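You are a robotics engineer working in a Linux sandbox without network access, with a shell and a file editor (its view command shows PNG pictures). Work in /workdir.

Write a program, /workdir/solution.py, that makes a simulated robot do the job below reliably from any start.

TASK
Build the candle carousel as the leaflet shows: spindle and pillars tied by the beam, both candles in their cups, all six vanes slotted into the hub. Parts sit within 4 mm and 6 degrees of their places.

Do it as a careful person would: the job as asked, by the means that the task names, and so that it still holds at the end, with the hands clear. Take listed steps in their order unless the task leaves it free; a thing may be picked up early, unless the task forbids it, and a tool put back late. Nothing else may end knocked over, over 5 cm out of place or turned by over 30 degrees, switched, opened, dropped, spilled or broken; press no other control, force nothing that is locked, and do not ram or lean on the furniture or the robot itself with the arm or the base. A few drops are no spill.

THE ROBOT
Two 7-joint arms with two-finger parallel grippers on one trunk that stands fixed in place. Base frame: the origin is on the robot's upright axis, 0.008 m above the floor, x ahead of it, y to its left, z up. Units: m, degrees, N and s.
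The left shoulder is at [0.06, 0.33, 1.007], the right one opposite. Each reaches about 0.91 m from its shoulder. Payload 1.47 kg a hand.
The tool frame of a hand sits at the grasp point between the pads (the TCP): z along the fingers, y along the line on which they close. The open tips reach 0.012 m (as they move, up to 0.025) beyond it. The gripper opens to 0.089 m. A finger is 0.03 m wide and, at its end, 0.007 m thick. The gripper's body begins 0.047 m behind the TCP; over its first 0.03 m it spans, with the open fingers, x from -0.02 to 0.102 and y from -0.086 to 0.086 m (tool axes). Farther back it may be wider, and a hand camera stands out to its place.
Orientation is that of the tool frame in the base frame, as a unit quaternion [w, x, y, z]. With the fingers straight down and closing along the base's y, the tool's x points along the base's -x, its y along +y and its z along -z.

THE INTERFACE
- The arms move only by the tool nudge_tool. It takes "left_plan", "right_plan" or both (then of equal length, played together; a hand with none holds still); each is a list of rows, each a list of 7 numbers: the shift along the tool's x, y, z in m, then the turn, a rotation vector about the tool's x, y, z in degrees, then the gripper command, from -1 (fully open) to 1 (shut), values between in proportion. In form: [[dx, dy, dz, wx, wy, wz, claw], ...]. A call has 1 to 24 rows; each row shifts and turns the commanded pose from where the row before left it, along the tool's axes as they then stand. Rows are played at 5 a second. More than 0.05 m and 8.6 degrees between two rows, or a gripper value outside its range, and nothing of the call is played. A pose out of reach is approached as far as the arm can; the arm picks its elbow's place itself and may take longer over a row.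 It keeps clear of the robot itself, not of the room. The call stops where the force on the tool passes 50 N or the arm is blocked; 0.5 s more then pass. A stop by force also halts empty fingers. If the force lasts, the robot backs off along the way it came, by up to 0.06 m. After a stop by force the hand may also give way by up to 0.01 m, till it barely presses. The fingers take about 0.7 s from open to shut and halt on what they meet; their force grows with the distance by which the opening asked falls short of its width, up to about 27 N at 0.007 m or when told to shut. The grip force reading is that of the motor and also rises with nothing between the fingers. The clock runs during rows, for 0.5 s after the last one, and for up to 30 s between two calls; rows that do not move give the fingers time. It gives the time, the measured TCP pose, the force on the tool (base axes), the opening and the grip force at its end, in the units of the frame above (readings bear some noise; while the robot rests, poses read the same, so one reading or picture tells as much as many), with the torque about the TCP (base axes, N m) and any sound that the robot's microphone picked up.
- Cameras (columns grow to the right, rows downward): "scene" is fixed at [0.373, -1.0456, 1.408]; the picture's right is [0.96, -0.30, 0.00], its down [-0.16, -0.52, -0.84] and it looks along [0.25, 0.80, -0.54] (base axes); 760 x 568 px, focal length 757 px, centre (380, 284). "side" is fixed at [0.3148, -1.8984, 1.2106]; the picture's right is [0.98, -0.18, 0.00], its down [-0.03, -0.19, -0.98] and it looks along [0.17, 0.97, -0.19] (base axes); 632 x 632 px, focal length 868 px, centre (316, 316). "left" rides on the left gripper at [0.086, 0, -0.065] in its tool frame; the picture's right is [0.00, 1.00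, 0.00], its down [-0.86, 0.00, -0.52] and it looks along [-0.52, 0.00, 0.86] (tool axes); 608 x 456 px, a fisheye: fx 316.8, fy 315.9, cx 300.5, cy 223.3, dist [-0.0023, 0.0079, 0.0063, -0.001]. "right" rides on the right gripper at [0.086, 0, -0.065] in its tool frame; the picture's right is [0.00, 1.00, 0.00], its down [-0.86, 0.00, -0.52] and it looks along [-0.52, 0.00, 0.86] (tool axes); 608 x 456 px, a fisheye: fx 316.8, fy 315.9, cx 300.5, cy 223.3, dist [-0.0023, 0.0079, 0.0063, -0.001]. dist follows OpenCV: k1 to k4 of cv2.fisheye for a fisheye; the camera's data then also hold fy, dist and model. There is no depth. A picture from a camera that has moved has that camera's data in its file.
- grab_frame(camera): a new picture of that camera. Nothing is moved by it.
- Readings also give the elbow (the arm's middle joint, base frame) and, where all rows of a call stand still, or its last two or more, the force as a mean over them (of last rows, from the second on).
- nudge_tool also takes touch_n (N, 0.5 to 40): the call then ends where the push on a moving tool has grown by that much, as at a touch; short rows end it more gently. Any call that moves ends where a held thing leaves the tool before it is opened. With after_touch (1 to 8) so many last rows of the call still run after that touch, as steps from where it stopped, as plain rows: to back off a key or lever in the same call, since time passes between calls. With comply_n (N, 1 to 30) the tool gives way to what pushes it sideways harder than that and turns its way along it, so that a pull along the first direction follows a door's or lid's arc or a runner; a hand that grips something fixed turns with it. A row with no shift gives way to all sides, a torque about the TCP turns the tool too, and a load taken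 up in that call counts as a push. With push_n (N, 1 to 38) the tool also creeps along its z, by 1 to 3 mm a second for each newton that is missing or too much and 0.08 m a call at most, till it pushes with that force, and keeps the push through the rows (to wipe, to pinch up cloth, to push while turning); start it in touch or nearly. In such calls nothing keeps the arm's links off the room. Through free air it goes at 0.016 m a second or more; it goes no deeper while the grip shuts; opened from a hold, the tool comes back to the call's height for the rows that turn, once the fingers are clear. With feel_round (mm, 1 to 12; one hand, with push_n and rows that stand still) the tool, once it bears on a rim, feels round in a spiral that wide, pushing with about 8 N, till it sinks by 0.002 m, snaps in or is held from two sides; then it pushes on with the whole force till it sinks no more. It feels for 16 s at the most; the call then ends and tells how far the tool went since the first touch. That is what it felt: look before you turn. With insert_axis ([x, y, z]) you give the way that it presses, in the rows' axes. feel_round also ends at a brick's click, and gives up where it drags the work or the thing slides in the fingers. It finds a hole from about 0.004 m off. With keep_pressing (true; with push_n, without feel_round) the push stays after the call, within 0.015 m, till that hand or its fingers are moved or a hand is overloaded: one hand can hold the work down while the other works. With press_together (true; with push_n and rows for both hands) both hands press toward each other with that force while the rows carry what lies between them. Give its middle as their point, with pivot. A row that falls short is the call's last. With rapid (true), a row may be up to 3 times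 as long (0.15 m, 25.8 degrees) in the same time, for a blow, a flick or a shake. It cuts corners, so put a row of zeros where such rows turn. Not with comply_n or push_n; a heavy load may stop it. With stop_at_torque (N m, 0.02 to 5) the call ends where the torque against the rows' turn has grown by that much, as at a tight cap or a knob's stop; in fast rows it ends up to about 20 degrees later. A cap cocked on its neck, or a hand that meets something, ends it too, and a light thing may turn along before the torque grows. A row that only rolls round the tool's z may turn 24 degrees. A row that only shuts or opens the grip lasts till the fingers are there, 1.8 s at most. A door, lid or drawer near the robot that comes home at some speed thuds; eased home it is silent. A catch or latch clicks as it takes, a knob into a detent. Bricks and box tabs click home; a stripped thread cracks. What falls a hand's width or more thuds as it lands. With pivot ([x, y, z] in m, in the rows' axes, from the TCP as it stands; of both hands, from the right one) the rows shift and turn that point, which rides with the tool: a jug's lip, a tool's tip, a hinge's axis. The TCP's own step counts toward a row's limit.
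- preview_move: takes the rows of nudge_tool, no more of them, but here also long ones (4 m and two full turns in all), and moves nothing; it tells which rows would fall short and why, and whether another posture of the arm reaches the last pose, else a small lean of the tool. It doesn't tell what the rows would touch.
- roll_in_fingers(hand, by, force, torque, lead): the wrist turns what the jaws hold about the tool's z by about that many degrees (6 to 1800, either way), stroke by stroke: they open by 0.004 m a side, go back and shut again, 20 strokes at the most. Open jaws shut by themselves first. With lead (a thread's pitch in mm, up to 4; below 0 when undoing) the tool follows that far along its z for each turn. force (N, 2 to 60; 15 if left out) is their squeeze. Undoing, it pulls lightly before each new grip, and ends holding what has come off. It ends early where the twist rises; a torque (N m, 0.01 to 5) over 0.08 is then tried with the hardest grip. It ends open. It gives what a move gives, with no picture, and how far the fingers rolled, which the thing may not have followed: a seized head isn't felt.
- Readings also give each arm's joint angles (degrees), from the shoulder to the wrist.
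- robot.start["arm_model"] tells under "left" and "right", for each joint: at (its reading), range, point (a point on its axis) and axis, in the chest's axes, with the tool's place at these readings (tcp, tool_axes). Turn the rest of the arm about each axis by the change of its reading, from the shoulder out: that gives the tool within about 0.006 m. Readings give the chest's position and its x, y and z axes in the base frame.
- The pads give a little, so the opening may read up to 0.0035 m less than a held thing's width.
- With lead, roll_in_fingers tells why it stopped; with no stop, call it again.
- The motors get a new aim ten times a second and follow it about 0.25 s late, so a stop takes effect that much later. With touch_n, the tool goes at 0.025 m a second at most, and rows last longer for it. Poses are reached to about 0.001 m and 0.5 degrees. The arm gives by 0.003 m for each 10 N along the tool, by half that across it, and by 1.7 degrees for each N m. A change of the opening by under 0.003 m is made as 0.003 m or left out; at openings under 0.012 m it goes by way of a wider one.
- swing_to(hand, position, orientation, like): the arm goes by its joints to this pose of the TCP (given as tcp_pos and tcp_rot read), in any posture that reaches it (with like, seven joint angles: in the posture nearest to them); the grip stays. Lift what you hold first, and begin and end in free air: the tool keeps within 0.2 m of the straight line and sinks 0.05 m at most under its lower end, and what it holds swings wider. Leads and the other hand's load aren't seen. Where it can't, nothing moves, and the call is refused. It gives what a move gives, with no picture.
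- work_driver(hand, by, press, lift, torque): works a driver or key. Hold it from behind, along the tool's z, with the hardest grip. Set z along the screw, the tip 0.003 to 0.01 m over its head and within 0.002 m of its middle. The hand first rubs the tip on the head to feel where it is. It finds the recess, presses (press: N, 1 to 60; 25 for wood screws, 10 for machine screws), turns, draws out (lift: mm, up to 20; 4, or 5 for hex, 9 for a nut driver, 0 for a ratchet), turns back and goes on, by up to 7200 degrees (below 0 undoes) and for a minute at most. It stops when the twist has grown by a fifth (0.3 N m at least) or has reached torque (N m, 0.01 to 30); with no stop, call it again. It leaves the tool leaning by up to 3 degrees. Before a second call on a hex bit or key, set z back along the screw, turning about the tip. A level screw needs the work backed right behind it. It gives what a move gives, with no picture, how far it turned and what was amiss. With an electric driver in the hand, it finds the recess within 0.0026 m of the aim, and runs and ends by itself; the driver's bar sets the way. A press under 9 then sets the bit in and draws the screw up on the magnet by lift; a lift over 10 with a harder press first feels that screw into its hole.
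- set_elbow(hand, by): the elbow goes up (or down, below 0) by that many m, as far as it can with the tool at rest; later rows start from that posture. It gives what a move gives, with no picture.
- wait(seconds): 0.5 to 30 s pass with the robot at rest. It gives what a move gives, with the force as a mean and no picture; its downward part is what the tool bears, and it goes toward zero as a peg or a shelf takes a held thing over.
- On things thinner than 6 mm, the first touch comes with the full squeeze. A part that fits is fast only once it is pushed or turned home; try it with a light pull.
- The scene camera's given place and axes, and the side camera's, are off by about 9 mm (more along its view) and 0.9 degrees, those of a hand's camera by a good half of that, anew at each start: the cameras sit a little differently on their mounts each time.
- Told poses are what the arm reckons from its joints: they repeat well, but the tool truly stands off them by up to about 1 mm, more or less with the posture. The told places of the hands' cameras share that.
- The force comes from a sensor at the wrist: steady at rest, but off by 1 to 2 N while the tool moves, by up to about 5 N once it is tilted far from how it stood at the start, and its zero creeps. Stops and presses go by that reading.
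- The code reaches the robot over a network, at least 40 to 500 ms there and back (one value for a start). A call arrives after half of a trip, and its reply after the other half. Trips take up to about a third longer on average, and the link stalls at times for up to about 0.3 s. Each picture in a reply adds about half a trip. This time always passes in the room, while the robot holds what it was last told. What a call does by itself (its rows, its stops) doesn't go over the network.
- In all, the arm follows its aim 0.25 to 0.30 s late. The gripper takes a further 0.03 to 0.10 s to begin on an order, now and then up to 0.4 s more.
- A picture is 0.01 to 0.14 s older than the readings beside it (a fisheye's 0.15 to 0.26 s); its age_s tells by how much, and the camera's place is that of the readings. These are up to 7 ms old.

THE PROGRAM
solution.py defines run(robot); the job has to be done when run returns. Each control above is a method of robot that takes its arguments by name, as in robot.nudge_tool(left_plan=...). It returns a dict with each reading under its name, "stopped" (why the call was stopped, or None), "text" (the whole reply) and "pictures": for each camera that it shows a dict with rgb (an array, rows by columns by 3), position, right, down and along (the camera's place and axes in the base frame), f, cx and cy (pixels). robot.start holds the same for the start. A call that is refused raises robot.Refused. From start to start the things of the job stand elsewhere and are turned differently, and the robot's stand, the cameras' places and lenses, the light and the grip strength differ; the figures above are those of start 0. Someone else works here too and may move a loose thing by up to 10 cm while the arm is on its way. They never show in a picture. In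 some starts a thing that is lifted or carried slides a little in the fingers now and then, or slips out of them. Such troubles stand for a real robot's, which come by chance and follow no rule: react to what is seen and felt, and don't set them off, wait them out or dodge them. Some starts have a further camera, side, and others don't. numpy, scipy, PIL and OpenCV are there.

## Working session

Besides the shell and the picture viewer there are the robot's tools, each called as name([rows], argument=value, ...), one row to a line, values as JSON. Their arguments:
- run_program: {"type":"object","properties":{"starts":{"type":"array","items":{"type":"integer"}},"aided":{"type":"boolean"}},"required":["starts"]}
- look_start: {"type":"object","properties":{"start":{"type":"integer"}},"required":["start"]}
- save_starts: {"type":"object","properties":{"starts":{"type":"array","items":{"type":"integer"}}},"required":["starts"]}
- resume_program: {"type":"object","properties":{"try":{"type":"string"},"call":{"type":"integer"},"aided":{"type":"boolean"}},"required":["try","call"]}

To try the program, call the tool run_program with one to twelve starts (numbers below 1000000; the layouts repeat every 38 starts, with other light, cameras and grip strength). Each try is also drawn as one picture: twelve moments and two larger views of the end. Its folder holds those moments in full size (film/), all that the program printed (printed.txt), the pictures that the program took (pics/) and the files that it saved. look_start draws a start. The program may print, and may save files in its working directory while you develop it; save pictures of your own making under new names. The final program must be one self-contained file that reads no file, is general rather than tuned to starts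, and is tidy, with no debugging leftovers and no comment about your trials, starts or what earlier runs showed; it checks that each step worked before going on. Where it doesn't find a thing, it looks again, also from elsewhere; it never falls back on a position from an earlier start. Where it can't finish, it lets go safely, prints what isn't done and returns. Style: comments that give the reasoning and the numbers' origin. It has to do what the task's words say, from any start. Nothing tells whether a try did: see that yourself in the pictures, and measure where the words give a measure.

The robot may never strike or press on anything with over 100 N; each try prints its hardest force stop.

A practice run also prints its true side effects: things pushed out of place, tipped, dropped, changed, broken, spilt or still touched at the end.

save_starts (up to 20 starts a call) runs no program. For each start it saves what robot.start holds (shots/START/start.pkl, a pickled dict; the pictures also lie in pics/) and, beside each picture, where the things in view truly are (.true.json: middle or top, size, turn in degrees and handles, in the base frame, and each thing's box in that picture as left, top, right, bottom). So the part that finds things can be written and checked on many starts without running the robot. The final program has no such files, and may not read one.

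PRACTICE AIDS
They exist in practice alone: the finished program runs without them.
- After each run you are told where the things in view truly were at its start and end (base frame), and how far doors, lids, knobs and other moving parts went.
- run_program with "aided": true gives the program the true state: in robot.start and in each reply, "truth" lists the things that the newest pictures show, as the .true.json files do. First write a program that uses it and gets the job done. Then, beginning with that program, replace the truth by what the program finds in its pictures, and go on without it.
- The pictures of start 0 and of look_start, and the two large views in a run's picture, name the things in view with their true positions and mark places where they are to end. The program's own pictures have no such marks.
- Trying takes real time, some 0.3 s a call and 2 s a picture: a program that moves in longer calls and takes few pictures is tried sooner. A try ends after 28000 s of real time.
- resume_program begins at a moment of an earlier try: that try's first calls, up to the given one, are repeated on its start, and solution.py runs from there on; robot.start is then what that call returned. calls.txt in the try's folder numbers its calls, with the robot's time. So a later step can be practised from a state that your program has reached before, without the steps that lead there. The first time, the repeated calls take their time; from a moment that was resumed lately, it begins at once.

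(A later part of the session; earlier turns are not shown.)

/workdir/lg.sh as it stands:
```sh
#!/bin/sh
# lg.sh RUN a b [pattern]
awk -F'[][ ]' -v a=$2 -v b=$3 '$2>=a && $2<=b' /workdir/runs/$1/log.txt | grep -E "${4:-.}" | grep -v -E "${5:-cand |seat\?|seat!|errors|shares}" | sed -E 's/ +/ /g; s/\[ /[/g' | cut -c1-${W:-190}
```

run_program(starts=[194,195,196,197,198,199,200,201,202,203,204,205])

```text
start 194: the program ran to its end; ended at 1499 s after 721 calls; force stops 0; side effects: none; picture: runs/050_start194/film.png
truly, at the start (base frame, m): carousel base middle [0.442, -0.099, 0.762], turned -111.0 degrees; carousel spindle middle [0.709, 0.332, 0.843], turned 34.0 degrees; carousel pillar middle [0.68, 0.096, 0.836], turned 2.0 degrees; carousel candle middle [0.683, 0.007, 0.784], turned 2.0 degrees; carousel pillar middle [0.681, 0.052, 0.836], turned 2.0 degrees; carousel candle middle [0.684, -0.038, 0.784], turned 2.0 degrees; carousel beam middle [0.459, 0.104, 0.75], turned 21.0 degrees; carousel hub middle [0.346, -0.303, 0.754], turned 101.0 degrees; carousel vane middle [0.507, -0.304, 0.762], turned 176.0 degrees; carousel vane middle [0.505, -0.35, 0.762], turned 177.0 degrees; carousel vane middle [0.502, -0.396, 0.762], turned 176.0 degrees; carousel vane middle [0.499, -0.442, 0.762], turned 176.0 degrees; carousel vane middle [0.328, -0.474, 0.75], turned 156.0 degrees; carousel vane middle [0.425, -0.589, 0.75], turned -114.0 degrees; vane rail middle [0.557, -0.422, 0.756], turned 176.0 degrees; candle carousel leaflet middle [0.768, -0.406, 0.876], turned -106.0 degrees
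truly, at the end (base frame, m): carousel base middle [0.443, -0.099, 0.762], turned -111.0 degrees; carousel spindle middle [0.443, -0.099, 0.863], turned -15.0 degrees; carousel pillar middle [0.467, -0.035, 0.847], turned -34.0 degrees; carousel candle middle [0.377, -0.074, 0.799], turned -34.0 degrees; carousel pillar middle [0.418, -0.162, 0.847], turned 71.0 degrees; carousel candle middle [0.509, -0.125, 0.799], turned -64.0 degrees; carousel beam middle [0.443, -0.098, 0.924], turned 69.0 degrees; carousel hub middle [0.443, -0.099, 0.958], turned 69.0 degrees; carousel vane middle [0.465, -0.04, 0.962], turned 69.0 degrees; carousel vane middle [0.421, -0.158, 0.962], turned -111.0 degrees; carousel vane middle [0.381, -0.109, 0.962], turned -171.0 degrees; carousel vane middle [0.483, -0.147, 0.962], turned -51.0 degrees; carousel vane middle [0.505, -0.088, 0.962], turned 9.0 degrees; carousel vane middle [0.403, -0.05, 0.962], turned 129.0 degrees; vane rail middle [0.56, -0.423, 0.756], turned 175.0 degrees
The carousel is built.

start 195: the program ran to its end; ended at 1521 s after 812 calls; force stops 0; side effects: none; picture: runs/050_start195/film.png
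truly, at the start (base frame, m): carousel base middle [0.779, 0.127, 0.751], turned 178.0 degrees; carousel spindle middle [0.673, 0.668, 0.832], turned -54.0 degrees; carousel pillar middle [0.689, 0.42, 0.825], turned 0.0 degrees; carousel candle middle [0.689, 0.33, 0.773], turned 0.0 degrees; carousel pillar middle [0.689, 0.375, 0.825], turned 0.0 degrees; carousel candle middle [0.689, 0.285, 0.773], turned 0.0 degrees; carousel beam middle [0.527, 0.484, 0.738], turned -157.0 degrees; carousel hub middle [0.478, -0.036, 0.743], turned 76.0 degrees; carousel vane middle [0.609, 0.161, 0.739], turned -71.0 degrees; carousel vane middle [0.69, -0.13, 0.75], turned -174.0 degrees; carousel vane middle [0.695, -0.175, 0.75], turned -174.0 degrees; carousel vane middle [0.7, -0.221, 0.75], turned -174.0 degrees; carousel vane middle [0.705, -0.267, 0.75], turned -174.0 degrees; carousel vane middle [0.56, -0.225, 0.739], turned 108.0 degrees
truly, at the end (base frame, m): carousel base middle [0.779, 0.126, 0.751], turned 179.0 degrees; carousel spindle middle [0.779, 0.126, 0.852], turned -144.0 degrees; carousel pillar middle [0.711, 0.128, 0.836], turned -31.0 degrees; carousel candle middle [0.781, 0.197, 0.788], turned 89.0 degrees; carousel pillar middle [0.847, 0.125, 0.836], turned -77.0 degrees; carousel candle middle [0.777, 0.055, 0.788], turned 14.0 degrees; carousel beam middle [0.779, 0.126, 0.912], turned 179.0 degrees; carousel hub middle [0.778, 0.127, 0.947], turned 178.0 degrees; carousel vane middle [0.745, 0.073, 0.95], turned -122.0 degrees; carousel vane middle [0.748, 0.182, 0.95], turned 118.0 degrees; carousel vane middle [0.811, 0.181, 0.95], turned 58.0 degrees; carousel vane middle [0.808, 0.071, 0.95], turned -62.0 degrees; carousel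 vane middle [0.715, 0.129, 0.95], turned 178.0 degrees; carousel vane middle [0.841, 0.125, 0.95], turned -2.0 degrees
The carousel is built.

start 196: the program ran to its end; ended at 1127 s after 640 calls; force stops 0; side effects: none; picture: runs/050_start196/film.png
truly, at the start (base frame, m): carousel base middle [0.412, 0.004, 0.754], turned 157.0 degrees; carousel spindle middle [0.767, 0.309, 0.835], turned 38.0 degrees; carousel pillar middle [0.714, 0.186, 0.828], turned -10.0 degrees; carousel candle middle [0.699, 0.098, 0.776], turned -10.0 degrees; carousel pillar middle [0.707, 0.142, 0.828], turned -10.0 degrees; carousel candle middle [0.691, 0.053, 0.776], turned -10.0 degrees; carousel beam middle [0.531, 0.26, 0.741], turned 44.0 degrees; carousel hub middle [0.36, -0.305, 0.746], turned -31.0 degrees; carousel vane middle [0.613, -0.227, 0.753], turned 156.0 degrees; carousel vane middle [0.594, -0.269, 0.753], turned 156.0 degrees; carousel vane middle [0.576, -0.311, 0.753], turned 156.0 degrees; carousel vane middle [0.557, -0.353, 0.753], turned 156.0 degrees; carousel vane middle [0.539, -0.395, 0.753], turned 156.0 degrees; carousel vane middle [0.411, -0.545, 0.741], turned 64.0 degrees; vane rail middle [0.619, -0.355, 0.748], turned 156.0 degrees; carousel parts block middle [0.712, 0.172, 0.746], turned -100.0 degrees
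truly, at the end (base frame, m): carousel base middle [0.412, 0.004, 0.754], turned 157.0 degrees; carousel spindle middle [0.412, 0.004, 0.855], turned 6.0 degrees; carousel pillar middle [0.349, 0.03, 0.839], turned -100.0 degrees; carousel candle middle [0.439, 0.069, 0.791], turned -62.0 degrees; carousel pillar middle [0.474, -0.023, 0.839], turned 57.0 degrees; carousel candle middle [0.384, -0.062, 0.791], turned -168.0 degrees; carousel beam middle [0.412, 0.003, 0.915], turned -23.0 degrees; carousel hub middle [0.412, 0.004, 0.95], turned 156.0 degrees; carousel vane middle [0.406, 0.067, 0.953], turned 96.0 degrees; carousel vane middle [0.361, -0.033, 0.953], turned -144.0 degrees; carousel vane middle [0.355, 0.03, 0.953], turned 156.0 degrees; carousel vane middle [0.419, -0.058, 0.953], turned -84.0 degrees; carousel vane middle [0.463, 0.041, 0.953], turned 36.0 degrees; carousel vane middle [0.47, -0.021, 0.953], turned -24.0 degrees
The carousel is built.

start 197: the program ran to its end; ended at 1346 s after 736 calls; force stops 0; side effects: none; picture: runs/050_start197/film.png
truly, at the start (base frame, m): carousel base middle [0.561, 0.059, 0.767], turned -95.0 degrees; carousel spindle middle [0.609, 0.498, 0.848], turned -116.0 degrees; carousel pillar middle [0.685, 0.388, 0.841], turned 14.0 degrees; carousel candle middle [0.707, 0.3, 0.789], turned 14.0 degrees; carousel pillar middle [0.696, 0.344, 0.841], turned 14.0 degrees; carousel candle middle [0.718, 0.257, 0.789], turned 14.0 degrees; carousel beam middle [0.522, 0.312, 0.755], turned 131.0 degrees; carousel hub middle [0.348, -0.077, 0.759], turned 60.0 degrees; carousel vane middle [0.494, -0.08, 0.755], turned -4.0 degrees; carousel vane middle [0.55, -0.168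, 0.766], turned 171.0 degrees; carousel vane middle [0.542, -0.213, 0.766], turned 171.0 degrees; carousel vane middle [0.535, -0.259, 0.766], turned 171.0 degrees; carousel vane middle [0.528, -0.304, 0.766], turned 171.0 degrees; carousel vane middle [0.439, -0.439, 0.755], turned -128.0 degrees; vane rail middle [0.595, -0.245, 0.761], turned 171.0 degrees; candle carousel leaflet middle [0.787, -0.299, 0.881], turned -97.0 degrees
truly, at the end (base frame, m): carousel base middle [0.561, 0.059, 0.767], turned -95.0 degrees; carousel spindle middle [0.56, 0.059, 0.868], turned -165.0 degrees; carousel pillar middle [0.567, 0.126, 0.852], turned 84.0 degrees; carousel candle middle [0.631, 0.052, 0.804], turned 114.0 degrees; carousel pillar middle [0.554, -0.009, 0.852], turned 69.0 degrees; carousel candle middle [0.49, 0.066, 0.804], turned -6.0 degrees; carousel beam middle [0.561, 0.059, 0.929], turned 85.0 degrees; carousel hub middle [0.56, 0.058, 0.963], turned 26.0 degrees; carousel vane middle [0.564, 0.121, 0.967], turned 86.0 degrees; carousel vane middle [0.503, 0.031, 0.966], turned -154.0 degrees; carousel vane middle [0.611, 0.023, 0.967], turned -34.0 degrees; carousel vane middle [0.507, 0.094, 0.966], turned 146.0 degrees; carousel vane middle [0.555, -0.004, 0.966], turned -94.0 degrees; carousel vane middle [0.616, 0.086, 0.967], turned 26.0 degrees
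The carousel is built.

start 198: the program ran to its end; ended at 1732 s after 951 calls; force stops 0; side effects: none; picture: runs/050_start198/film.png
truly, at the start (base frame, m): carousel base middle [0.552, 0.049, 0.759], turned -160.0 degrees; carousel spindle middle [0.723, 0.435, 0.828], turned -34.0 degrees; carousel pillar middle [0.629, 0.363, 0.833], turned -7.0 degrees; carousel candle middle [0.618, 0.274, 0.781], turned -7.0 degrees; carousel pillar middle [0.624, 0.319, 0.833], turned -7.0 degrees; carousel candle middle [0.613, 0.229, 0.781], turned -7.0 degrees; carousel beam middle [0.398, 0.307, 0.747], turned -86.0 degrees; carousel hub middle [0.487, -0.225, 0.751], turned -167.0 degrees; carousel vane middle [0.576, -0.121, 0.758], turned -173.0 degrees; carousel vane middle [0.582, -0.167, 0.758], turned -173.0 degrees; carousel vane middle [0.587, -0.213, 0.758], turned -173.0 degrees; carousel vane middle [0.593, -0.258, 0.758], turned -173.0 degrees; carousel vane middle [0.479, -0.321, 0.747], turned -31.0 degrees; carousel vane middle [0.506, -0.456, 0.747], turned -154.0 degrees; carousel parts block middle [0.627, 0.348, 0.752], turned -97.0 degrees; vane rail middle [0.647, -0.229, 0.753], turned -173.0 degrees
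truly, at the end (base frame, m): carousel base middle [0.552, 0.048, 0.759], turned -160.0 degrees; carousel spindle middle [0.552, 0.048, 0.86], turned -46.0 degrees; carousel pillar middle [0.616, 0.071, 0.844], turned -38.0 degrees; carousel candle middle [0.576, -0.019, 0.796], turned 79.0 degrees; carousel pillar middle [0.488, 0.025, 0.844], turned -50.0 degrees; carousel candle middle [0.528, 0.115, 0.796], turned -32.0 degrees; carousel beam middle [0.553, 0.048, 0.921], turned 20.0 degrees; carousel hub middle [0.552, 0.048, 0.955], turned -101.0 degrees; carousel vane middle [0.539, -0.014, 0.958], turned -101.0 degrees; carousel vane middle [0.599, 0.006, 0.959], turned -41.0 degrees; carousel vane middle [0.564, 0.11, 0.958], turned 79.0 degrees; carousel vane middle [0.492, 0.028, 0.958], turned -161.0 degrees; carousel vane middle [0.611, 0.068, 0.959], turned 19.0 degrees; carousel vane middle [0.504, 0.09, 0.958], turned 139.0 degrees
Not done: setting the frame upright.

start 199: the program ran to its end; ended at 1418 s after 781 calls; force stops 0; side effects: none; picture: runs/050_start199/film.png
truly, at the start (base frame, m): carousel base middle [0.584, 0.079, 0.75], turned -123.0 degrees; carousel spindle middle [0.731, 0.36, 0.831], turned 33.0 degrees; carousel pillar middle [0.569, 0.421, 0.824], turned 0.0 degrees; carousel candle middle [0.57, 0.331, 0.772], turned 0.0 degrees; carousel pillar middle [0.57, 0.376, 0.824], turned 0.0 degrees; carousel candle middle [0.57, 0.286, 0.772], turned 0.0 degrees; carousel beam middle [0.425, 0.447, 0.738], turned 61.0 degrees; carousel hub middle [0.41, -0.188, 0.742], turned 103.0 degrees; carousel vane middle [0.665, -0.094, 0.749], turned 173.0 degrees; carousel vane middle [0.659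, -0.14, 0.749], turned 173.0 degrees; carousel vane middle [0.654, -0.186, 0.749], turned 173.0 degrees; carousel vane middle [0.649, -0.231, 0.749], turned 173.0 degrees; carousel vane middle [0.53, -0.372, 0.738], turned 113.0 degrees; carousel vane middle [0.6, -0.332, 0.738], turned -87.0 degrees; carousel parts block middle [0.57, 0.406, 0.743], turned -90.0 degrees
truly, at the end (base frame, m): carousel base middle [0.584, 0.079, 0.75], turned -123.0 degrees; carousel spindle middle [0.584, 0.078, 0.851], turned -4.0 degrees; carousel pillar middle [0.547, 0.021, 0.835], turned -47.0 degrees; carousel candle middle [0.524, 0.117, 0.787], turned -32.0 degrees; carousel pillar middle [0.62, 0.136, 0.835], turned 178.0 degrees; carousel candle middle [0.644, 0.04, 0.787], turned 28.0 degrees; carousel beam middle [0.583, 0.079, 0.912], turned -123.0 degrees; carousel hub middle [0.583, 0.077, 0.946], turned 57.0 degrees; carousel vane middle [0.646, 0.073, 0.949], turned -3.0 degrees; carousel vane middle [0.549, 0.025, 0.949], turned -123.0 degrees; carousel vane middle [0.618, 0.13, 0.95], turned 57.0 degrees; carousel vane middle [0.521, 0.081, 0.949], turned 177.0 degrees; carousel vane middle [0.612, 0.021, 0.949], turned -63.0 degrees; carousel vane middle [0.555, 0.133, 0.95], turned 117.0 degrees; carousel parts block middle [0.569, 0.406, 0.743], turned -89.0 degrees
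vane 5 of 6: the arm fell short
The carousel is built.

start 200: the program ran to its end; ended at 1517 s after 827 calls; force stops 0; side effects: none; picture: runs/050_start200/film.png
truly, at the start (base frame, m): carousel base middle [0.696, 0.015, 0.753], turned 91.0 degrees; carousel spindle middle [0.911, 0.432, 0.834], turned -9.0 degrees; carousel pillar middle [0.748, 0.308, 0.827], turned 0.0 degrees; carousel candle middle [0.748, 0.218, 0.775], turned 0.0 degrees; carousel pillar middle [0.748, 0.263, 0.827], turned 0.0 degrees; carousel candle middle [0.748, 0.173, 0.775], turned 0.0 degrees; carousel beam middle [0.587, 0.3, 0.74], turned 168.0 degrees; carousel hub middle [0.573, -0.205, 0.745], turned -73.0 degrees; carousel vane middle [0.716, -0.182, 0.752], turned -180.0 degrees; carousel vane middle [0.716, -0.228, 0.752], turned -180.0 degrees; carousel vane middle [0.716, -0.274, 0.752], turned -180.0 degrees; carousel vane middle [0.717, -0.32, 0.752], turned -180.0 degrees; carousel vane middle [0.717, -0.366, 0.752], turned -180.0 degrees; carousel vane middle [0.592, -0.419, 0.741], turned 57.0 degrees
truly, at the end (base frame, m): carousel base middle [0.696, 0.015, 0.753], turned 91.0 degrees; carousel spindle middle [0.696, 0.015, 0.854], turned 22.0 degrees; carousel pillar middle [0.695, 0.083, 0.838], turned -28.0 degrees; carousel candle middle [0.626, 0.013, 0.79], turned -13.0 degrees; carousel pillar middle [0.698, -0.053, 0.838], turned -44.0 degrees; carousel candle middle [0.767, 0.016, 0.79], turned -89.0 degrees; carousel beam middle [0.697, 0.015, 0.914], turned 92.0 degrees; carousel hub middle [0.696, 0.015, 0.949], turned -149.0 degrees; carousel vane middle [0.64, 0.045, 0.952], turned 151.0 degrees;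 carousel vane middle [0.749, 0.048, 0.952], turned 31.0 degrees; carousel vane middle [0.751, -0.015, 0.952], turned -29.0 degrees; carousel vane middle [0.694, 0.078, 0.952], turned 91.0 degrees; carousel vane middle [0.642, -0.018, 0.952], turned -149.0 degrees; carousel vane middle [0.697, -0.048, 0.952], turned -89.0 degrees
The carousel is built.

start 201: the program ran to its end; ended at 1387 s after 770 calls; force stops 0; side effects: none; picture: runs/050_start201/film.png
truly, at the start (base frame, m): carousel base middle [0.581, -0.04, 0.762], turned -81.0 degrees; carousel spindle middle [0.42, 0.43, 0.843], turned 5.0 degrees; carousel pillar middle [0.656, 0.249, 0.836], turned -8.0 degrees; carousel candle middle [0.643, 0.16, 0.784], turned -8.0 degrees; carousel pillar middle [0.65, 0.205, 0.836], turned -8.0 degrees; carousel candle middle [0.637, 0.116, 0.784], turned -8.0 degrees; carousel beam middle [0.412, 0.192, 0.749], turned 178.0 degrees; carousel hub middle [0.472, -0.228, 0.754], turned -84.0 degrees; carousel vane middle [0.603, -0.221, 0.761], turned 169.0 degrees; carousel vane middle [0.594, -0.266, 0.761], turned 169.0 degrees; carousel vane middle [0.586, -0.312, 0.761], turned 169.0 degrees; carousel vane middle [0.577, -0.357, 0.761], turned 169.0 degrees; carousel vane middle [0.568, -0.402, 0.761], turned 169.0 degrees; carousel vane middle [0.375, -0.47, 0.75], turned 147.0 degrees; vane rail middle [0.637, -0.345, 0.756], turned 169.0 degrees; candle carousel leaflet middle [0.864, -0.238, 0.875], turned -85.0 degrees
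truly, at the end (base frame, m): carousel base middle [0.581, -0.04, 0.762], turned -81.0 degrees; carousel spindle middle [0.582, -0.04, 0.863], turned -94.0 degrees; carousel pillar middle [0.571, 0.028, 0.847], turned -29.0 degrees; carousel candle middle [0.651, -0.029, 0.799], turned 15.0 degrees; carousel pillar middle [0.592, -0.107, 0.847], turned -45.0 degrees; carousel candle middle [0.512, -0.051, 0.799], turned -29.0 degrees; carousel beam middle [0.582, -0.039, 0.923], turned 99.0 degrees; carousel hub middle [0.582, -0.04, 0.958], turned 159.0 degrees; carousel vane middle [0.573, 0.023, 0.961], turned 99.0 degrees; carousel vane middle [0.591, -0.102, 0.961], turned -81.0 degrees; carousel vane middle [0.641, -0.063, 0.961], turned -21.0 degrees; carousel vane middle [0.631, -0.001, 0.961], turned 39.0 degrees; carousel vane middle [0.523, -0.017, 0.961], turned 159.0 degrees; carousel vane middle [0.533, -0.079, 0.961], turned -141.0 degrees
The carousel is built.

start 202: the program ran to its end; ended at 1277 s after 726 calls; force stops 0; side effects: none; picture: runs/050_start202/film.png
truly, at the start (base frame, m): carousel base middle [0.669, -0.158, 0.751], turned -14.0 degrees; carousel spindle middle [0.572, 0.322, 0.832], turned -78.0 degrees; carousel pillar middle [0.712, 0.157, 0.825], turned -20.0 degrees; carousel candle middle [0.681, 0.073, 0.773], turned -20.0 degrees; carousel pillar middle [0.697, 0.115, 0.825], turned -20.0 degrees; carousel candle middle [0.666, 0.03, 0.773], turned -20.0 degrees; carousel beam middle [0.536, 0.197, 0.738], turned -19.0 degrees; carousel hub middle [0.444, -0.258, 0.743], turned 47.0 degrees; carousel vane middle [0.63, -0.338, 0.75], turned 171.0 degrees; carousel vane middle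 [0.623, -0.383, 0.75], turned 171.0 degrees; carousel vane middle [0.616, -0.429, 0.75], turned 171.0 degrees; carousel vane middle [0.609, -0.474, 0.75], turned 171.0 degrees; carousel vane middle [0.602, -0.52, 0.75], turned 171.0 degrees; carousel vane middle [0.419, -0.582, 0.739], turned -33.0 degrees; vane rail middle [0.669, -0.46, 0.745], turned 171.0 degrees
truly, at the end (base frame, m): carousel base middle [0.669, -0.158, 0.751], turned -14.0 degrees; carousel spindle middle [0.668, -0.158, 0.852], turned -147.0 degrees; carousel pillar middle [0.603, -0.142, 0.836], turned -50.0 degrees; carousel candle middle [0.652, -0.227, 0.788], turned -33.0 degrees; carousel pillar middle [0.735, -0.174, 0.836], turned 12.0 degrees; carousel candle middle [0.686, -0.089, 0.788], turned -108.0 degrees; carousel beam middle [0.669, -0.158, 0.912], turned -14.0 degrees; carousel hub middle [0.667, -0.158, 0.947], turned -14.0 degrees; carousel vane middle [0.685, -0.219, 0.95], turned -74.0 degrees; carousel vane middle [0.606, -0.143, 0.949], turned 166.0 degrees; carousel vane middle [0.711, -0.113, 0.951], turned 46.0 degrees; carousel vane middle [0.729, -0.173, 0.951], turned -14.0 degrees; carousel vane middle [0.65, -0.098, 0.95], turned 106.0 degrees; carousel vane middle [0.624, -0.203, 0.95], turned -134.0 degrees
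The carousel is built.

start 203: the program ran to its end; ended at 1496 s after 773 calls; force stops 0; side effects: none; picture: runs/050_start203/film.png
truly, at the start (base frame, m): carousel base middle [0.466, 0.084, 0.757], turned -173.0 degrees; carousel spindle middle [0.627, 0.511, 0.838], turned -119.0 degrees; carousel pillar middle [0.646, 0.394, 0.831], turned -11.0 degrees; carousel candle middle [0.629, 0.306, 0.779], turned -11.0 degrees; carousel pillar middle [0.637, 0.35, 0.831], turned -11.0 degrees; carousel candle middle [0.62, 0.261, 0.779], turned -11.0 degrees; carousel beam middle [0.446, 0.348, 0.745], turned -3.0 degrees; carousel hub middle [0.383, -0.182, 0.749], turned 34.0 degrees; carousel vane middle [0.509, -0.104, 0.756], turned -166.0 degrees; carousel vane middle [0.52, -0.148, 0.756], turned -166.0 degrees; carousel vane middle [0.532, -0.193, 0.756], turned -166.0 degrees; carousel vane middle [0.543, -0.237, 0.756], turned -166.0 degrees; carousel vane middle [0.555, -0.282, 0.756], turned -166.0 degrees; carousel vane middle [0.39, -0.28, 0.745], turned 13.0 degrees; vane rail middle [0.593, -0.201, 0.751], turned -166.0 degrees; candle carousel leaflet middle [0.804, -0.168, 0.871], turned -103.0 degrees
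truly, at the end (base frame, m): carousel base middle [0.466, 0.084, 0.757], turned -173.0 degrees; carousel spindle middle [0.466, 0.084, 0.858], turned 125.0 degrees; carousel pillar middle [0.534, 0.092, 0.842], turned -35.0 degrees; carousel candle middle [0.474, 0.013, 0.794], turned -140.0 degrees; carousel pillar middle [0.399, 0.076, 0.842], turned 130.0 degrees; carousel candle middle [0.457, 0.155, 0.794], turned -65.0 degrees; carousel beam middle [0.467, 0.084, 0.919], turned 7.0 degrees; carousel hub middle [0.466, 0.084, 0.953], turned 5.0 degrees; carousel vane middle [0.44, 0.027, 0.957], turned -115.0 degrees; carousel vane middle [0.502, 0.033, 0.957], turned -55.0 degrees; carousel vane middle [0.492, 0.141, 0.956], turned 65.0 degrees; carousel vane middle [0.403, 0.078, 0.956], turned -175.0 degrees; carousel vane middle [0.529, 0.09, 0.957], turned 5.0 degrees; carousel vane middle [0.429, 0.135, 0.956], turned 125.0 degrees
The carousel is built.

start 204: the program ran to its end; ended at 1266 s after 689 calls; force stops 0; side effects: none; picture: runs/050_start204/film.png
truly, at the start (base frame, m): carousel base middle [0.642, 0.041, 0.757], turned -9.0 degrees; carousel spindle middle [0.782, 0.465, 0.838], turned 25.0 degrees; carousel pillar middle [0.697, 0.381, 0.831], turned -21.0 degrees; carousel candle middle [0.665, 0.297, 0.779], turned -21.0 degrees; carousel pillar middle [0.681, 0.339, 0.831], turned -21.0 degrees; carousel candle middle [0.649, 0.255, 0.779], turned -21.0 degrees; carousel beam middle [0.526, 0.368, 0.744], turned -152.0 degrees; carousel hub middle [0.446, 0.005, 0.749], turned 170.0 degrees; carousel vane middle [0.432, -0.086, 0.745], turned 170.0 degrees; carousel vane middle [0.626, -0.153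, 0.756], turned 174.0 degrees; carousel vane middle [0.622, -0.199, 0.756], turned 174.0 degrees; carousel vane middle [0.504, -0.198, 0.745], turned 55.0 degrees; carousel vane middle [0.613, -0.291, 0.756], turned 174.0 degrees; carousel vane middle [0.515, -0.416, 0.745], turned 40.0 degrees; vane rail middle [0.676, -0.228, 0.751], turned 174.0 degrees
truly, at the end (base frame, m): carousel base middle [0.642, 0.041, 0.757], turned -9.0 degrees; carousel spindle middle [0.642, 0.041, 0.858], turned -17.0 degrees; carousel pillar middle [0.709, 0.03, 0.842], turned -29.0 degrees; carousel candle middle [0.631, -0.029, 0.794], turned 31.0 degrees; carousel pillar middle [0.575, 0.052, 0.842], turned -43.0 degrees; carousel candle middle [0.653, 0.111, 0.794], turned -45.0 degrees; carousel beam middle [0.642, 0.041, 0.919], turned 171.0 degrees; carousel hub middle [0.643, 0.04, 0.953], turned -70.0 degrees; carousel vane middle [0.705, 0.029, 0.956], turned -10.0 degrees; carousel vane middle [0.684, 0.088, 0.956], turned 50.0 degrees; carousel vane middle [0.581, 0.051, 0.956], turned 170.0 degrees; carousel vane middle [0.602, -0.008, 0.956], turned -130.0 degrees; carousel vane middle [0.664, -0.019, 0.956], turned -70.0 degrees; carousel vane middle [0.622, 0.1, 0.956], turned 110.0 degrees
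The carousel is built.

start 205: the program ran to its end; ended at 1240 s after 695 calls; force stops 0; side effects: none; picture: runs/050_start205/film.png
truly, at the start (base frame, m): carousel base middle [0.421, 0.067, 0.766], turned 2.0 degrees; carousel spindle middle [0.392, 0.396, 0.847], turned -26.0 degrees; carousel pillar middle [0.635, 0.28, 0.84], turned 33.0 degrees; carousel candle middle [0.683, 0.205, 0.788], turned 33.0 degrees; carousel pillar middle [0.659, 0.243, 0.84], turned 33.0 degrees; carousel candle middle [0.707, 0.167, 0.788], turned 33.0 degrees; carousel beam middle [0.443, 0.239, 0.753], turned 170.0 degrees; carousel hub middle [0.404, -0.124, 0.758], turned -126.0 degrees; carousel vane middle [0.599, -0.102, 0.754], turned -142.0 degrees; carousel vane middle [0.631, -0.253, 0.765], turned 165.0 degrees; carousel vane middle [0.62, -0.298, 0.765], turned 165.0 degrees; carousel vane middle [0.608, -0.342, 0.765], turned 165.0 degrees; carousel vane middle [0.596, -0.387, 0.765], turned 165.0 degrees; carousel vane middle [0.538, -0.499, 0.754], turned -109.0 degrees; carousel parts block middle [0.643, 0.268, 0.758], turned -57.0 degrees; vane rail middle [0.669, -0.335, 0.76], turned 165.0 degrees
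truly, at the end (base frame, m): carousel base middle [0.421, 0.067, 0.766], turned 2.0 degrees; carousel spindle middle [0.422, 0.066, 0.867], turned -41.0 degrees; carousel pillar middle [0.489, 0.069, 0.851], turned -11.0 degrees; carousel candle middle [0.419, 0.138, 0.803], turned 34.0 degrees; carousel pillar middle [0.353, 0.065, 0.851], turned -10.0 degrees; carousel candle middle [0.424, -0.004, 0.803], turned -26.0 degrees; carousel beam middle [0.422, 0.066, 0.927], turned -178.0 degrees; carousel hub middle [0.423, 0.066, 0.962], turned -178.0 degrees; carousel vane middle [0.393, 0.011, 0.965], turned -118.0 degrees; carousel vane middle [0.39, 0.12, 0.966], turned 122.0 degrees; carousel vane middle [0.456, 0.013, 0.965], turned -58.0 degrees; carousel vane middle [0.486, 0.068, 0.964], turned 2.0 degrees; carousel vane middle [0.36, 0.064, 0.966], turned -178.0 degrees; carousel vane middle [0.453, 0.122, 0.965], turned 62.0 degrees
The carousel is built.
```

```bash
cd /workdir; grep -h shed runs/050_*/log.txt | awk '{n[$4]++; if(!($4 in s)||$5<s[$4])s[$4]=$5; if($6>l[$4])l[$4]=$6} END{for(k in n)print k,n[k],s[k],l[k]}'; W=130 ./lg.sh 050_start198 560 800 'TURN|turned|seat\? (hub|spindle|beam)|measured hub|base ' 'zzz' | tail -24
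```

```text
spindle 12 0.67 0.3
pillar 24 0.74 1.0
candle 24 0.82 1.6
[693 1295s] base [552.08 47.66 740.53] 0.66 499 [-0.06 5.42 4.41 -0.09 0.22 0.05] [-3.13 -2.09 3.84 0.2 0.26 -0.93]
[693 1295s] seat? hub 0.71 [1.64 4.97 -0.31 -2.44 -0.05 -0. ] [-2.84 -5.21 0. ]
[693 1295s] seat? beam 0.81 [2.12 3.25 1.12 -0.18 0.17 0.75] [-2.84 -5.21 0. ]
[693 1295s] seat? spindle 0.8 [0.4 -0.22 1.62 -0.34 -0.33 -0. ] [-2.84 -5.21 0. ]
[693 1295s] TURN right 0.1 35 0
[698 1307s] measured hub ['0.93 54'] [-0.45 -0.18 0.08 -0.11 -0.98 -0.95] 
[701 1313s] turned None [0.2 0.2 0.3] [-0. -0. 0.]
[705 1318s] measured hub ['0.92 45'] [-0.37 -0.38 -0.05 -0.4 -0.48 -0.18] 
[730 1354s] base [552.63 47.89 740.34] 0.65 722 [-0.06 5.42 4.41 -0.09 0.22 0.05] [-3.13 -2.09 3.84 0.2 0.26 -0.93]
[730 1354s] seat? hub 0.72 [2.73 3.85 0.52 -1.75 0.74 0.01] [-4.58 -4.85 0. ]
[730 1354s] seat? beam 0.9 [3.09 3.91 0.21 0.1 0.03 -0.15] [-4.58 -4.85 0. ]
[730 1354s] seat? spindle 0.91 [-0.09 0.11 1.8 0.43 -0.22 0. ] [-4.58 -4.85 0. ]
[730 1354s] TURN right 0.11 35 0
[735 1369s] measured hub ['0.91 55'] [-0.73 -0.48 0.01 -1.01 -0.78 -0.78] 
[738 1377s] turned None [0.3 0.2 0.5] [-0. -0. 0.]
[742 1381s] measured hub ['0.91 42'] [-0.24 -0.59 0.03 -0.65 -0.65 -0.35] 
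[771 1424s] base [552.35 47.55 740.24] 0.70 588 [-0.06 5.42 4.41 -0.09 0.22 0.05] [-3.13 -2.09 3.84 0.2 0.26 -0.93]
[771 1424s] seat? hub 0.74 [1.91 5.14 -1.19 -0.91 0.54 0. ] [-2.45 -5.74 0. ]
[771 1424s] seat? beam 0.71 [1.63 4.47 -0.31 -0.32 -0.25 -0.04] [-2.45 -5.74 0. ]
[771 1424s] seat? spindle 0.88 [-0.4 -0.01 1.66 0.28 0.09 -0. ] [-2.45 -5.74 0. ]
[771 1424s] TURN right 0.09 35 0
[776 1438s] measured hub ['0.92 47'] [-0.4 -0.22 0.12 -0.12 -1.03 -2.5 ] 
[779 1445s] turned None [0.3 0.2 0.5] [-0. -0. 0.]
[783 1449s] measured hub ['0.93 51'] [-0.25 -0.63 -0.04 -0.43 -0.91 0.2 ] 
```

```bash
cd /workdir && cat final.sh && grep -n "sway" src/*.py && grep -n "def find_built" -A75 src/h_scene.py
```

```text
#!/bin/sh
cd /workdir && cat src/*.py | grep -v '# DEV$' > solution.py && python -m py_compile solution.py && python lint.py
src/h_scene.py:37:def swayed(shape, seat, sway):
src/h_scene.py:38:    """A seat when the frame leans so that the needle's tip is off by sway.
src/h_scene.py:44:    leaning = foot @ twist(np.r_[0, 0, 0, np.cross(Z, sway) / (SPINDLE_LENGTH * MM)]) @ inverse(foot) @ seat
src/h_scene.py:56:def sway_of(part):
src/h_scene.py:65:        self.sway = np.zeros(3)
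src/h_scene.py:89:        sway = lean_of([*self.seated(BEAM), part][0]) if part.shape is SPINDLE else self.sway
src/h_scene.py:90:        seat = swayed(part.shape, min(SEATS[part.shape], key=lambda pose: apart(pose, part.pose)[0]), sway)
src/h_scene.py:215:        self.sway = sway_of(spindle) * (share > SURE)
src/h_scene.py:218:        self.sway *= len(self.seated(BEAM))
src/h_scene.py:228:            parts = [Thing(shape, swayed(shape, seat, self.sway) @ turn(Z, spin), bearer=bearer)
src/h_scene.py:234:            log('seat?', shape.name, round(share, 2), mmdeg(inverse(self.nominal(part)) @ part.pose), self.sway * 1e3)  # DEV
src/h_scene.py:275:            self.follow_sway(views, *top)
src/h_scene.py:282:            log('  measured', t.shape.name, ['%.2f %d' % agreement([v], t, self.things) for v in views], mmdeg(inverse(fit.priors[t]) @ t.pose), self.sway * 1e3 if self.sway.any() else '')  # DEV
src/h_scene.py:299:    def follow_sway(self, views, top):
src/h_scene.py:306:        self.sway = sway_of(top)
src/j_job.py:294:        upright = seat @ inverse(self.base.pose @ swayed(HUB, SEATS[HUB][0], self.sway))
src/j_job.py:302:        log('turned', stopped, arm.force, self.sway * 1e3)  # DEV
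src/j_job.py:413:        if self.seated(VANE) and self.sway.any():
210:    def find_built(self, views, believed):
211-        """The parts in their seats, from the top down, so that what hides a part is known
212-        before that part is judged. The spindle shows best whether the frame leans."""
213-        spindle = Thing(SPINDLE, SEATS[SPINDLE][0], bearer=self.base)
214-        share, _ = refine(views, spindle, self.things, doubt((0.5, 0.5, 1), 2), 16)
215-        self.sway = sway_of(spindle) * (share > SURE)
216-        for shape in (HUB, VANE, BEAM):
217-            self.find_seated(views, shape, believed[shape])
218-        self.sway *= len(self.seated(BEAM))
219-        for shape in (PILLAR, SPINDLE, CANDLE):
220-            self.find_seated(views, shape, believed[shape])
221-
222-    def find_seated(self, views, shape, believed):
223-        """Try a part in each seat. As many as were believed to be there count unless they are
224-        gone. Others must show clearly while views are few: from above, the beam may pass for the hub."""
225-        enough = SURE if len(views) > 6 else CLEAR
226-        bearer, fits = self.bearer_for(shape), []
227-        for seat in SEATS[shape] if bearer else ():
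228-            parts = [Thing(shape, swayed(shape, seat, self.sway) @ turn(Z, spin), bearer=bearer)
229-                     for spin in (range(0, 60, 10) if shape is HUB else [0])]
230-            spread = PLAY[shape] + SEAT_DOUBT / 9 + SWAY_DOUBT / 9 * (shape in (HUB, BEAM))
231-            fits.append(max(((refine(views, part, self.things, spread)[0], part) for part in parts),
232-                            key=lambda fit: fit[0]))
233-        for rank, (share, part) in enumerate(sorted(fits, key=lambda fit: -fit[0])):
234-            log('seat?', shape.name, round(share, 2), mmdeg(inverse(self.nominal(part)) @ part.pose), self.sway * 1e3)  # DEV
235-            if self.missing(shape) and (share > enough or (rank < believed and not gone(views, part, self.things))):
236-                self.things.append(part)
237-
238-    def inspect(self, part):
239-        """Look from close by whether a part is right down in its seat, which a survey can't tell.
240-        One that isn't counts as loose."""
241-        arm = min(self.arms, key=lambda arm: (bool(arm.load), length(part.place[:3, 3] - arm.shoulder)))
242-        covers = [(thing.shape, thing.place) for thing in self.standing() if thing is not part]
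243-        points = apply(part.place, part.shape.balls[::4, :3])
244-        pose, angles = self.vantage(arm, points, steepness, covers, [self.other(arm).angles])
245-        if pose is not None:
246-            self.travel(arm, pose, angles)
247-            self.confirm(self.look(arm), part, doubt((2, 2, 4), 3))
248-            log('INSPECT', part.shape.name, bool(part.bearer))  # DEV
249-            self.park(arm)
250-
251-    # ---- the carousel ----
252-
253-    def measure(self, views, part=None, spread=None):
254-        """Fit the carousel to close views, and with it a part that is in doubt by spread.
255-
256-        The cameras' own places are fitted too, so what comes out well is how things stand to
257-        each other, which is what a joint needs.
258-        """
259-        things = self.with_borne(self.base) + [part] * bool(part and not part.bearer)
260-        doubts = {view.errors[view.arm]: STANCE_DOUBT for view in views}
261-        doubts |= {thing: PLAY[thing.shape] for thing in things if thing.bearer}
262-        doubts[self.base] = doubt((0.5, 0.5, 0.05), (0.01, 0.01, 0.3))
263-        if self.seated(BEAM) and not self.seated(HUB):
264-            doubts |= {spindle: TIED_PLAY for spindle in self.seated(SPINDLE)}
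265-        if part:
266-            doubts[part] = spread
267-        fit = Fit(views, doubts, self.things)
268-        # The topmost part on the spindle's axis is the one that may have moved the most.
269-        top = (self.seated(HUB) + self.seated(BEAM) + self.seated(SPINDLE))[:1]
270-        steady = [thing for thing in things if not set(thing.chain()) & {*top, part}]
271-        hands = [arm.hand for arm in self.arms if arm.load]
272-        for view in views:
273-            fit.hunt(view.errors[view.arm], steady, 8, [view])
274-        if self.seated(BEAM):
275-            self.follow_sway(views, *top)
276-        fit.priors |= {thing: self.nominal(thing) for thing in things if thing.bearer}
277-        fit.settle(steady + hands, (3,))
278-        for thing in top + [part] * bool(part and part not in top):
279-            fit.hunt(thing, self.with_borne(thing), 24)
280-        fit.settle(things + hands, (3, 2, 2))
281-        for t in {*top, part} - {None}:  # DEV
282-            log('  measured', t.shape.name, ['%.2f %d' % agreement([v], t, self.things) for v in views], mmdeg(inverse(fit.priors[t]) @ t.pose), self.sway * 1e3 if self.sway.any() else '')  # DEV
283-        log('  errors', *[mmdeg(v.errors[v.arm].pose).round(1) for v in views])  # DEV
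284-        log('  shares', *[t.shape.name[:2] + ' %.2f/%d' % agreement(views, t, self.things) for t in things])  # DEV
285-        snap(views, hands + things + [part] * bool(part), self.things)  # DEV
```

```bash
cd /workdir && sed -n 1,209p src/h_scene.py; sed -n 285,330p src/h_scene.py
```

```text
# ======================================================================================
# The scene: what lies where, and what is built
# ======================================================================================

MOUNT_DOUBT = doubt((4, 4, 7), 0.5)    # a good half of the fixed cameras' 9 mm and 0.9 degrees
STANCE_DOUBT = doubt(0.7, 0.2)         # the tool stands off its told pose by up to about 1 mm
# How a seated part can shift and lean, with about 0.5 mm of play all round in each joint.
PLAY = {
    SPINDLE: doubt(0.3, (1, 1, 0.01)), PILLAR: doubt(0.3, (0.4, 0.4, 0.01)), CANDLE: doubt(0.4, (1, 1, 0.01)),
    BEAM: doubt(0.7, 0.5), HUB: doubt((1, 1, 0.4), (2.5, 2.5, 4), raised(HUB_HOLE)), VANE: doubt(0.3, 2.5),
}
TIED_PLAY = doubt(0.3, (0.15, 0.15, 0.01))    # the spindle's, with its needle through the beam
SEAT_DOUBT = doubt((1, 1, 2), 0.5)            # a part may have stopped short of the bottom
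SWAY_DOUBT = doubt((5, 5, 0), (0, 0, 3))      # the frame's top can go 12 mm aside
REACH = (0.22, -0.85), (1.05, 0.85)           # the corners of what the arms can reach
SURE = 0.5     # the share of a thing's outline that has to show for it to count as seen
CLEAR = 0.7    # the share that shows of nearly every thing that is just where it is taken to be

# Rounds of places to look from: x, y toward the arm's side, and the tool's yaw and pitch.
# Each round is a zigzag, so that no two things stay in line with all of its views.
LOOKOUTS = [((0.64, 0.45, -20, 32), (0.62, 0.05, -50, 30), (0.42, 0.2, 0, 48)),
            ((0.4, 0.5, -30, 25), (0.66, 0.25, 10, 40), (0.36, 0.02, -20, 35)),
            ((0.52, 0.62, -50, 40), (0.7, 0.14, -25, 28), (0.3, 0.3, -10, 30))]


def lifted(pose, height):
    return shift(z=height) @ pose


def steepness(sights):
    """A cost for directions to look from: a little above level gives the plain table as a background."""
    return 6 * (sights[:, 2] - 0.4) ** 2


def swayed(shape, seat, sway):
    """A seat when the frame leans so that the needle's tip is off by sway.

    The frame stands upright by its own weight, but if the loaded hub is pushed about 5 mm
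    aside, it sags to the end of its play and stays there.
    """
    foot = shift(*seat[:2, 3]) @ raised(NEEDLE_TIP - SPINDLE_LENGTH)
    leaning = foot @ twist(np.r_[0, 0, 0, np.cross(Z, sway) / (SPINDLE_LENGTH * MM)]) @ inverse(foot) @ seat
    if shape is BEAM:
        leaning[:3, :3] = seat[:3, :3]
    return seat if shape in (CANDLE, VANE) else leaning


def lean_of(part):
    """How far aside the needle's tip is, going by the spindle, the beam or the hub."""
    middle = apply(part.pose, part.shape.middle)
    return middle * [1, 1, 0] * SPINDLE_LENGTH / (middle[2] / MM + SPINDLE_LENGTH - NEEDLE_TIP)


def sway_of(part):
    """The same for the whole frame; a small lean is only the part's own play."""
    return lean_of(part) * (length(lean_of(part)) > 3.5 * MM)


class Scene(Cell):
    def __init__(self, robot):
        super().__init__(robot)
        self.base = self.leaflet = None
        self.sway = np.zeros(3)
        self.lookouts = itertools.cycle(LOOKOUTS)
        # Till the table is found, all below the shoulders counts as taken.
        self.table = Table(self.arms[0].shoulder[2] - 0.03)

    def seated(self, shape):
        return [thing for thing in self.things if thing.shape is shape and thing.bearer]

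    def loose(self, shape):
        return [thing for thing in self.things if thing.shape is shape and not thing.bearer]

    def missing(self, shape):
        return len(SEATS[shape]) - len(self.seated(shape) + self.loose(shape))

    def bearer_for(self, shape):
        return next(iter(self.seated(HUB)), None) if shape is VANE else self.base

    def free_seats(self, shape):
        return [seat for seat in SEATS[shape]
                if all(apart(seat, part.pose)[0] > 20 * MM for part in self.seated(shape))]

    def nominal(self, part):
        """The seat that a borne part is nearest to, turned as the part is where it is free to turn.
        The spindle leans with the beam, and without one it keeps any lean that it has."""
        sway = lean_of([*self.seated(BEAM), part][0]) if part.shape is SPINDLE else self.sway
        seat = swayed(part.shape, min(SEATS[part.shape], key=lambda pose: apart(pose, part.pose)[0]), sway)
        spin = bearing((inverse(seat) @ part.pose)[:, 0])
        count = len(SPINS[part.shape])
        return seat @ turn(Z, spin if count == len(ROUND) else spin - wrap(spin, 360 / count))

    def at_home(self, part):
        """Whether a borne part is down in its seat, with a margin on the 4 mm that are allowed.
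        A pillar can stick at a lean of 5 degrees, and then the beam won't go on."""
        distance, angle = apart(self.nominal(part), part.pose)
        return ((part.pose - self.nominal(part))[2, 3] < 2.7 * MM and distance < 6 * MM
                and angle < (2.5 if part.shape is PILLAR else 7))

    def bears_more(self, shape):
        """Whether a part is in place that rests on those of a shape."""
        return bool(self.seated({SPINDLE: BEAM, PILLAR: BEAM, BEAM: HUB, HUB: VANE}.get(shape)))

    def with_borne(self, thing):
        return [each for each in self.things if thing in each.chain()]

    # ---- the whole table ----

    def survey(self):
        """Find everything anew, from more and more places while a part is missing."""
        views, believed = [], {shape: len(self.seated(shape)) for shape in SEATS}
        for _ in LOOKOUTS:
            views += self.look_round(next(self.lookouts))
            self.read_survey(views, believed)
            if not any(self.missing(shape) for shape in SEATS):
                break
        if not self.base:
            raise Mishap('the base was not found')
        for shape in (SPINDLE, PILLAR):
            # These stand so tall that a hand could run into one that it doesn't know of.
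            if self.missing(shape):
                raise Mishap(f'a {shape.name} was not found')
        for shape in SEATS:
            parts = self.seated(shape)
            for part in parts:
                doubtful = len(parts) > believed[shape] or agreement(views, part, self.things)[0] < CLEAR
                if doubtful and not self.bears_more(shape):
                    self.inspect(part)

    def look_round(self, lookouts):
        views = []
        for arm in self.arms:
            if not arm.load:
                arm.set_gap(Arm.OPEN)
            for x, y, yaw, pitch in lookouts:
                pose = (shift(x, y * arm.side, arm.shoulder[2] + 0.09)
                        @ turn(Z, yaw * arm.side) @ turn(Y, -pitch) @ DOWN)
                if self.route(arm, pose, arm.postures(pose[None])[0][0], 80):
                    self.travel(arm, pose)
                    views += self.look(arm)
            self.park(arm)
        return views

    def read_survey(self, views, believed):
        first = self.base is None
        if first:
            self.find_mounts(views)
        chart = Chart(views, *REACH)
        if first:
            shoulder = self.arms[0].shoulder
            height = chart.table_height(shoulder[2] - 0.4, shoulder[2] - 0.15)
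            self.table = Table(height, chart.table_outline(height))
        if not self.find_base(chart, first):
            return
        planks = {shape: self.loose(shape) for shape in (BLOCK, RAIL)}
        self.things = [self.base] + [arm.load for arm in self.arms if arm.load]
        self.find_built(views, believed)
        self.find_leaflet(chart)
        for shape, former in planks.items():
            self.things += find(chart, shape, RESTS[shape], self.table, self.things) or former
        for shape in (SPINDLE, PILLAR, BEAM, HUB, CANDLE, VANE):
            if self.missing(shape):
                self.things += find(chart, shape, RESTS[shape], self.table, self.things, self.missing(shape))
        for shape in SEATS:
            if self.missing(shape) and len(views) > 6:
                # It may have fallen and lie anyhow, also on the base or a plank.
                explained = [thing for thing in self.things if BROWN not in thing.shape.solid_paints]
                self.things += find(Chart(views, *REACH, explained), shape, tumbles(shape), self.table,
                                    self.things, self.missing(shape), fallen=True)
        log('SURVEY', len(views), [(t.shape.name[:2] + '+' * bool(t.bearer), *(apply(t.place, t.shape.middle) * 1e3).round().astype(int).tolist()) for t in self.things])  # DEV

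    def find_mounts(self, views):
        """Each camera sits a little off its told place; its own fingers show by how much."""
        for arm in self.arms:
            own = [view for view in views if view.arm is arm]
            for reach, share in ((45, 1.0), (15, 0.1)):
                Fit(own, {arm.mount: share * doubt((4, 4, 7), 0.05)}).hunt(arm.mount, [arm.hand], reach)
            Fit(own, {arm.mount: MOUNT_DOUBT}).settle([arm.hand])

    def find_base(self, chart, first):
        """The first time, the base also gives the table's height and settles the cameras' mounts."""
        base, views, fits = self.base or Thing(BASE, None), chart.views, []
        poses = [pose for _, pose in chart.candidates(BASE, RESTS[BASE], self.table)[:2]]
        for base.pose in poses + [base.pose] * (not first):
            spread = level_doubt(base, (3, 3, 5 if first else 0.2), (0.01, 0.01, 2))
            fits.append((refine(views, base, self.with_borne(base), spread)[0], base.pose))
        share, base.pose = max(fits, key=lambda fit: fit[0], default=(0, None))
        if share < SURE / 2:
            return False
        doubts = {base: spread} | {view.errors[view.arm]: STANCE_DOUBT / 9 for view in views}
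        doubts |= {arm.mount: MOUNT_DOUBT for arm in self.arms if first}
        Fit(views, doubts, self.with_borne(base)).settle([base, *views[0].hands * first], (6, 3, 2))
        self.base, self.table.height = base, base.pose[2, 3]
        log('base', base.pose[:3, 3] * 1e3, '%.2f %d' % agreement(views, base, self.with_borne(base)), *[mmdeg(inverse(a.told_mount) @ a.mount.pose) for a in self.arms])  # DEV
        return True

    def find_leaflet(self, chart):
        """Its long edges fit anywhere along themselves, and its ends fit the lines between its
        panels too, so it is fitted from several places along its length."""
        if not self.leaflet or gone(chart.views, self.leaflet, self.things):
            spread = doubt((15, 15, 0.5), (0.05, 0.05, 3))
            tries = [Thing(LEAFLET, pose @ shift(x=slide * MM)) for _, pose in
                     chart.candidates(LEAFLET, RESTS[LEAFLET], self.table)[:1] for slide in range(-140, 141, 35)]
            self.leaflet = max(tries, key=lambda thing: refine(chart.views, thing, self.things, spread, 35)[0],
                               default=self.leaflet)
        self.things += filter(None, [self.leaflet])

        snap(views, hands + things + [part] * bool(part), self.things)  # DEV
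        for thing in things:
            if thing is not part and gone(views, thing, self.things):
                raise Mishap(f'the {thing.shape.name} is not where it was')

    def confirm(self, views, part, spread):
        """A part stays on its bearer only if close views show it right down in its seat."""
        try:
            self.measure(views, part, PLAY[part.shape] + spread)
        finally:
            log('PLACED', part.shape.name, part.pose[:3, 3] * 1e3, mmdeg(inverse(self.nominal(part)) @ part.pose))  # DEV
            if agreement(views, part, self.things)[0] < SURE or not self.at_home(part):
                part.pose, part.bearer = part.place, None

    def follow_sway(self, views, top):
        """If the hub or the beam is not about where it was, seek it farther off, and let the
        rest of the frame lean with it."""
        for spread, reach in ((PLAY[top.shape], 24), (PLAY[top.shape] + SWAY_DOUBT, 50), (PLAY[top.shape], 16)):
            Fit(views, {top: spread}, self.things).hunt(top, self.with_borne(top), reach)
            if agreement(views, top, self.things)[0] > SURE:
                break
        self.sway = sway_of(top)
        for part in self.seated(SPINDLE) + self.seated(PILLAR) + self.seated(BEAM):
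            if part is not top:
                part.pose = self.nominal(part)
```

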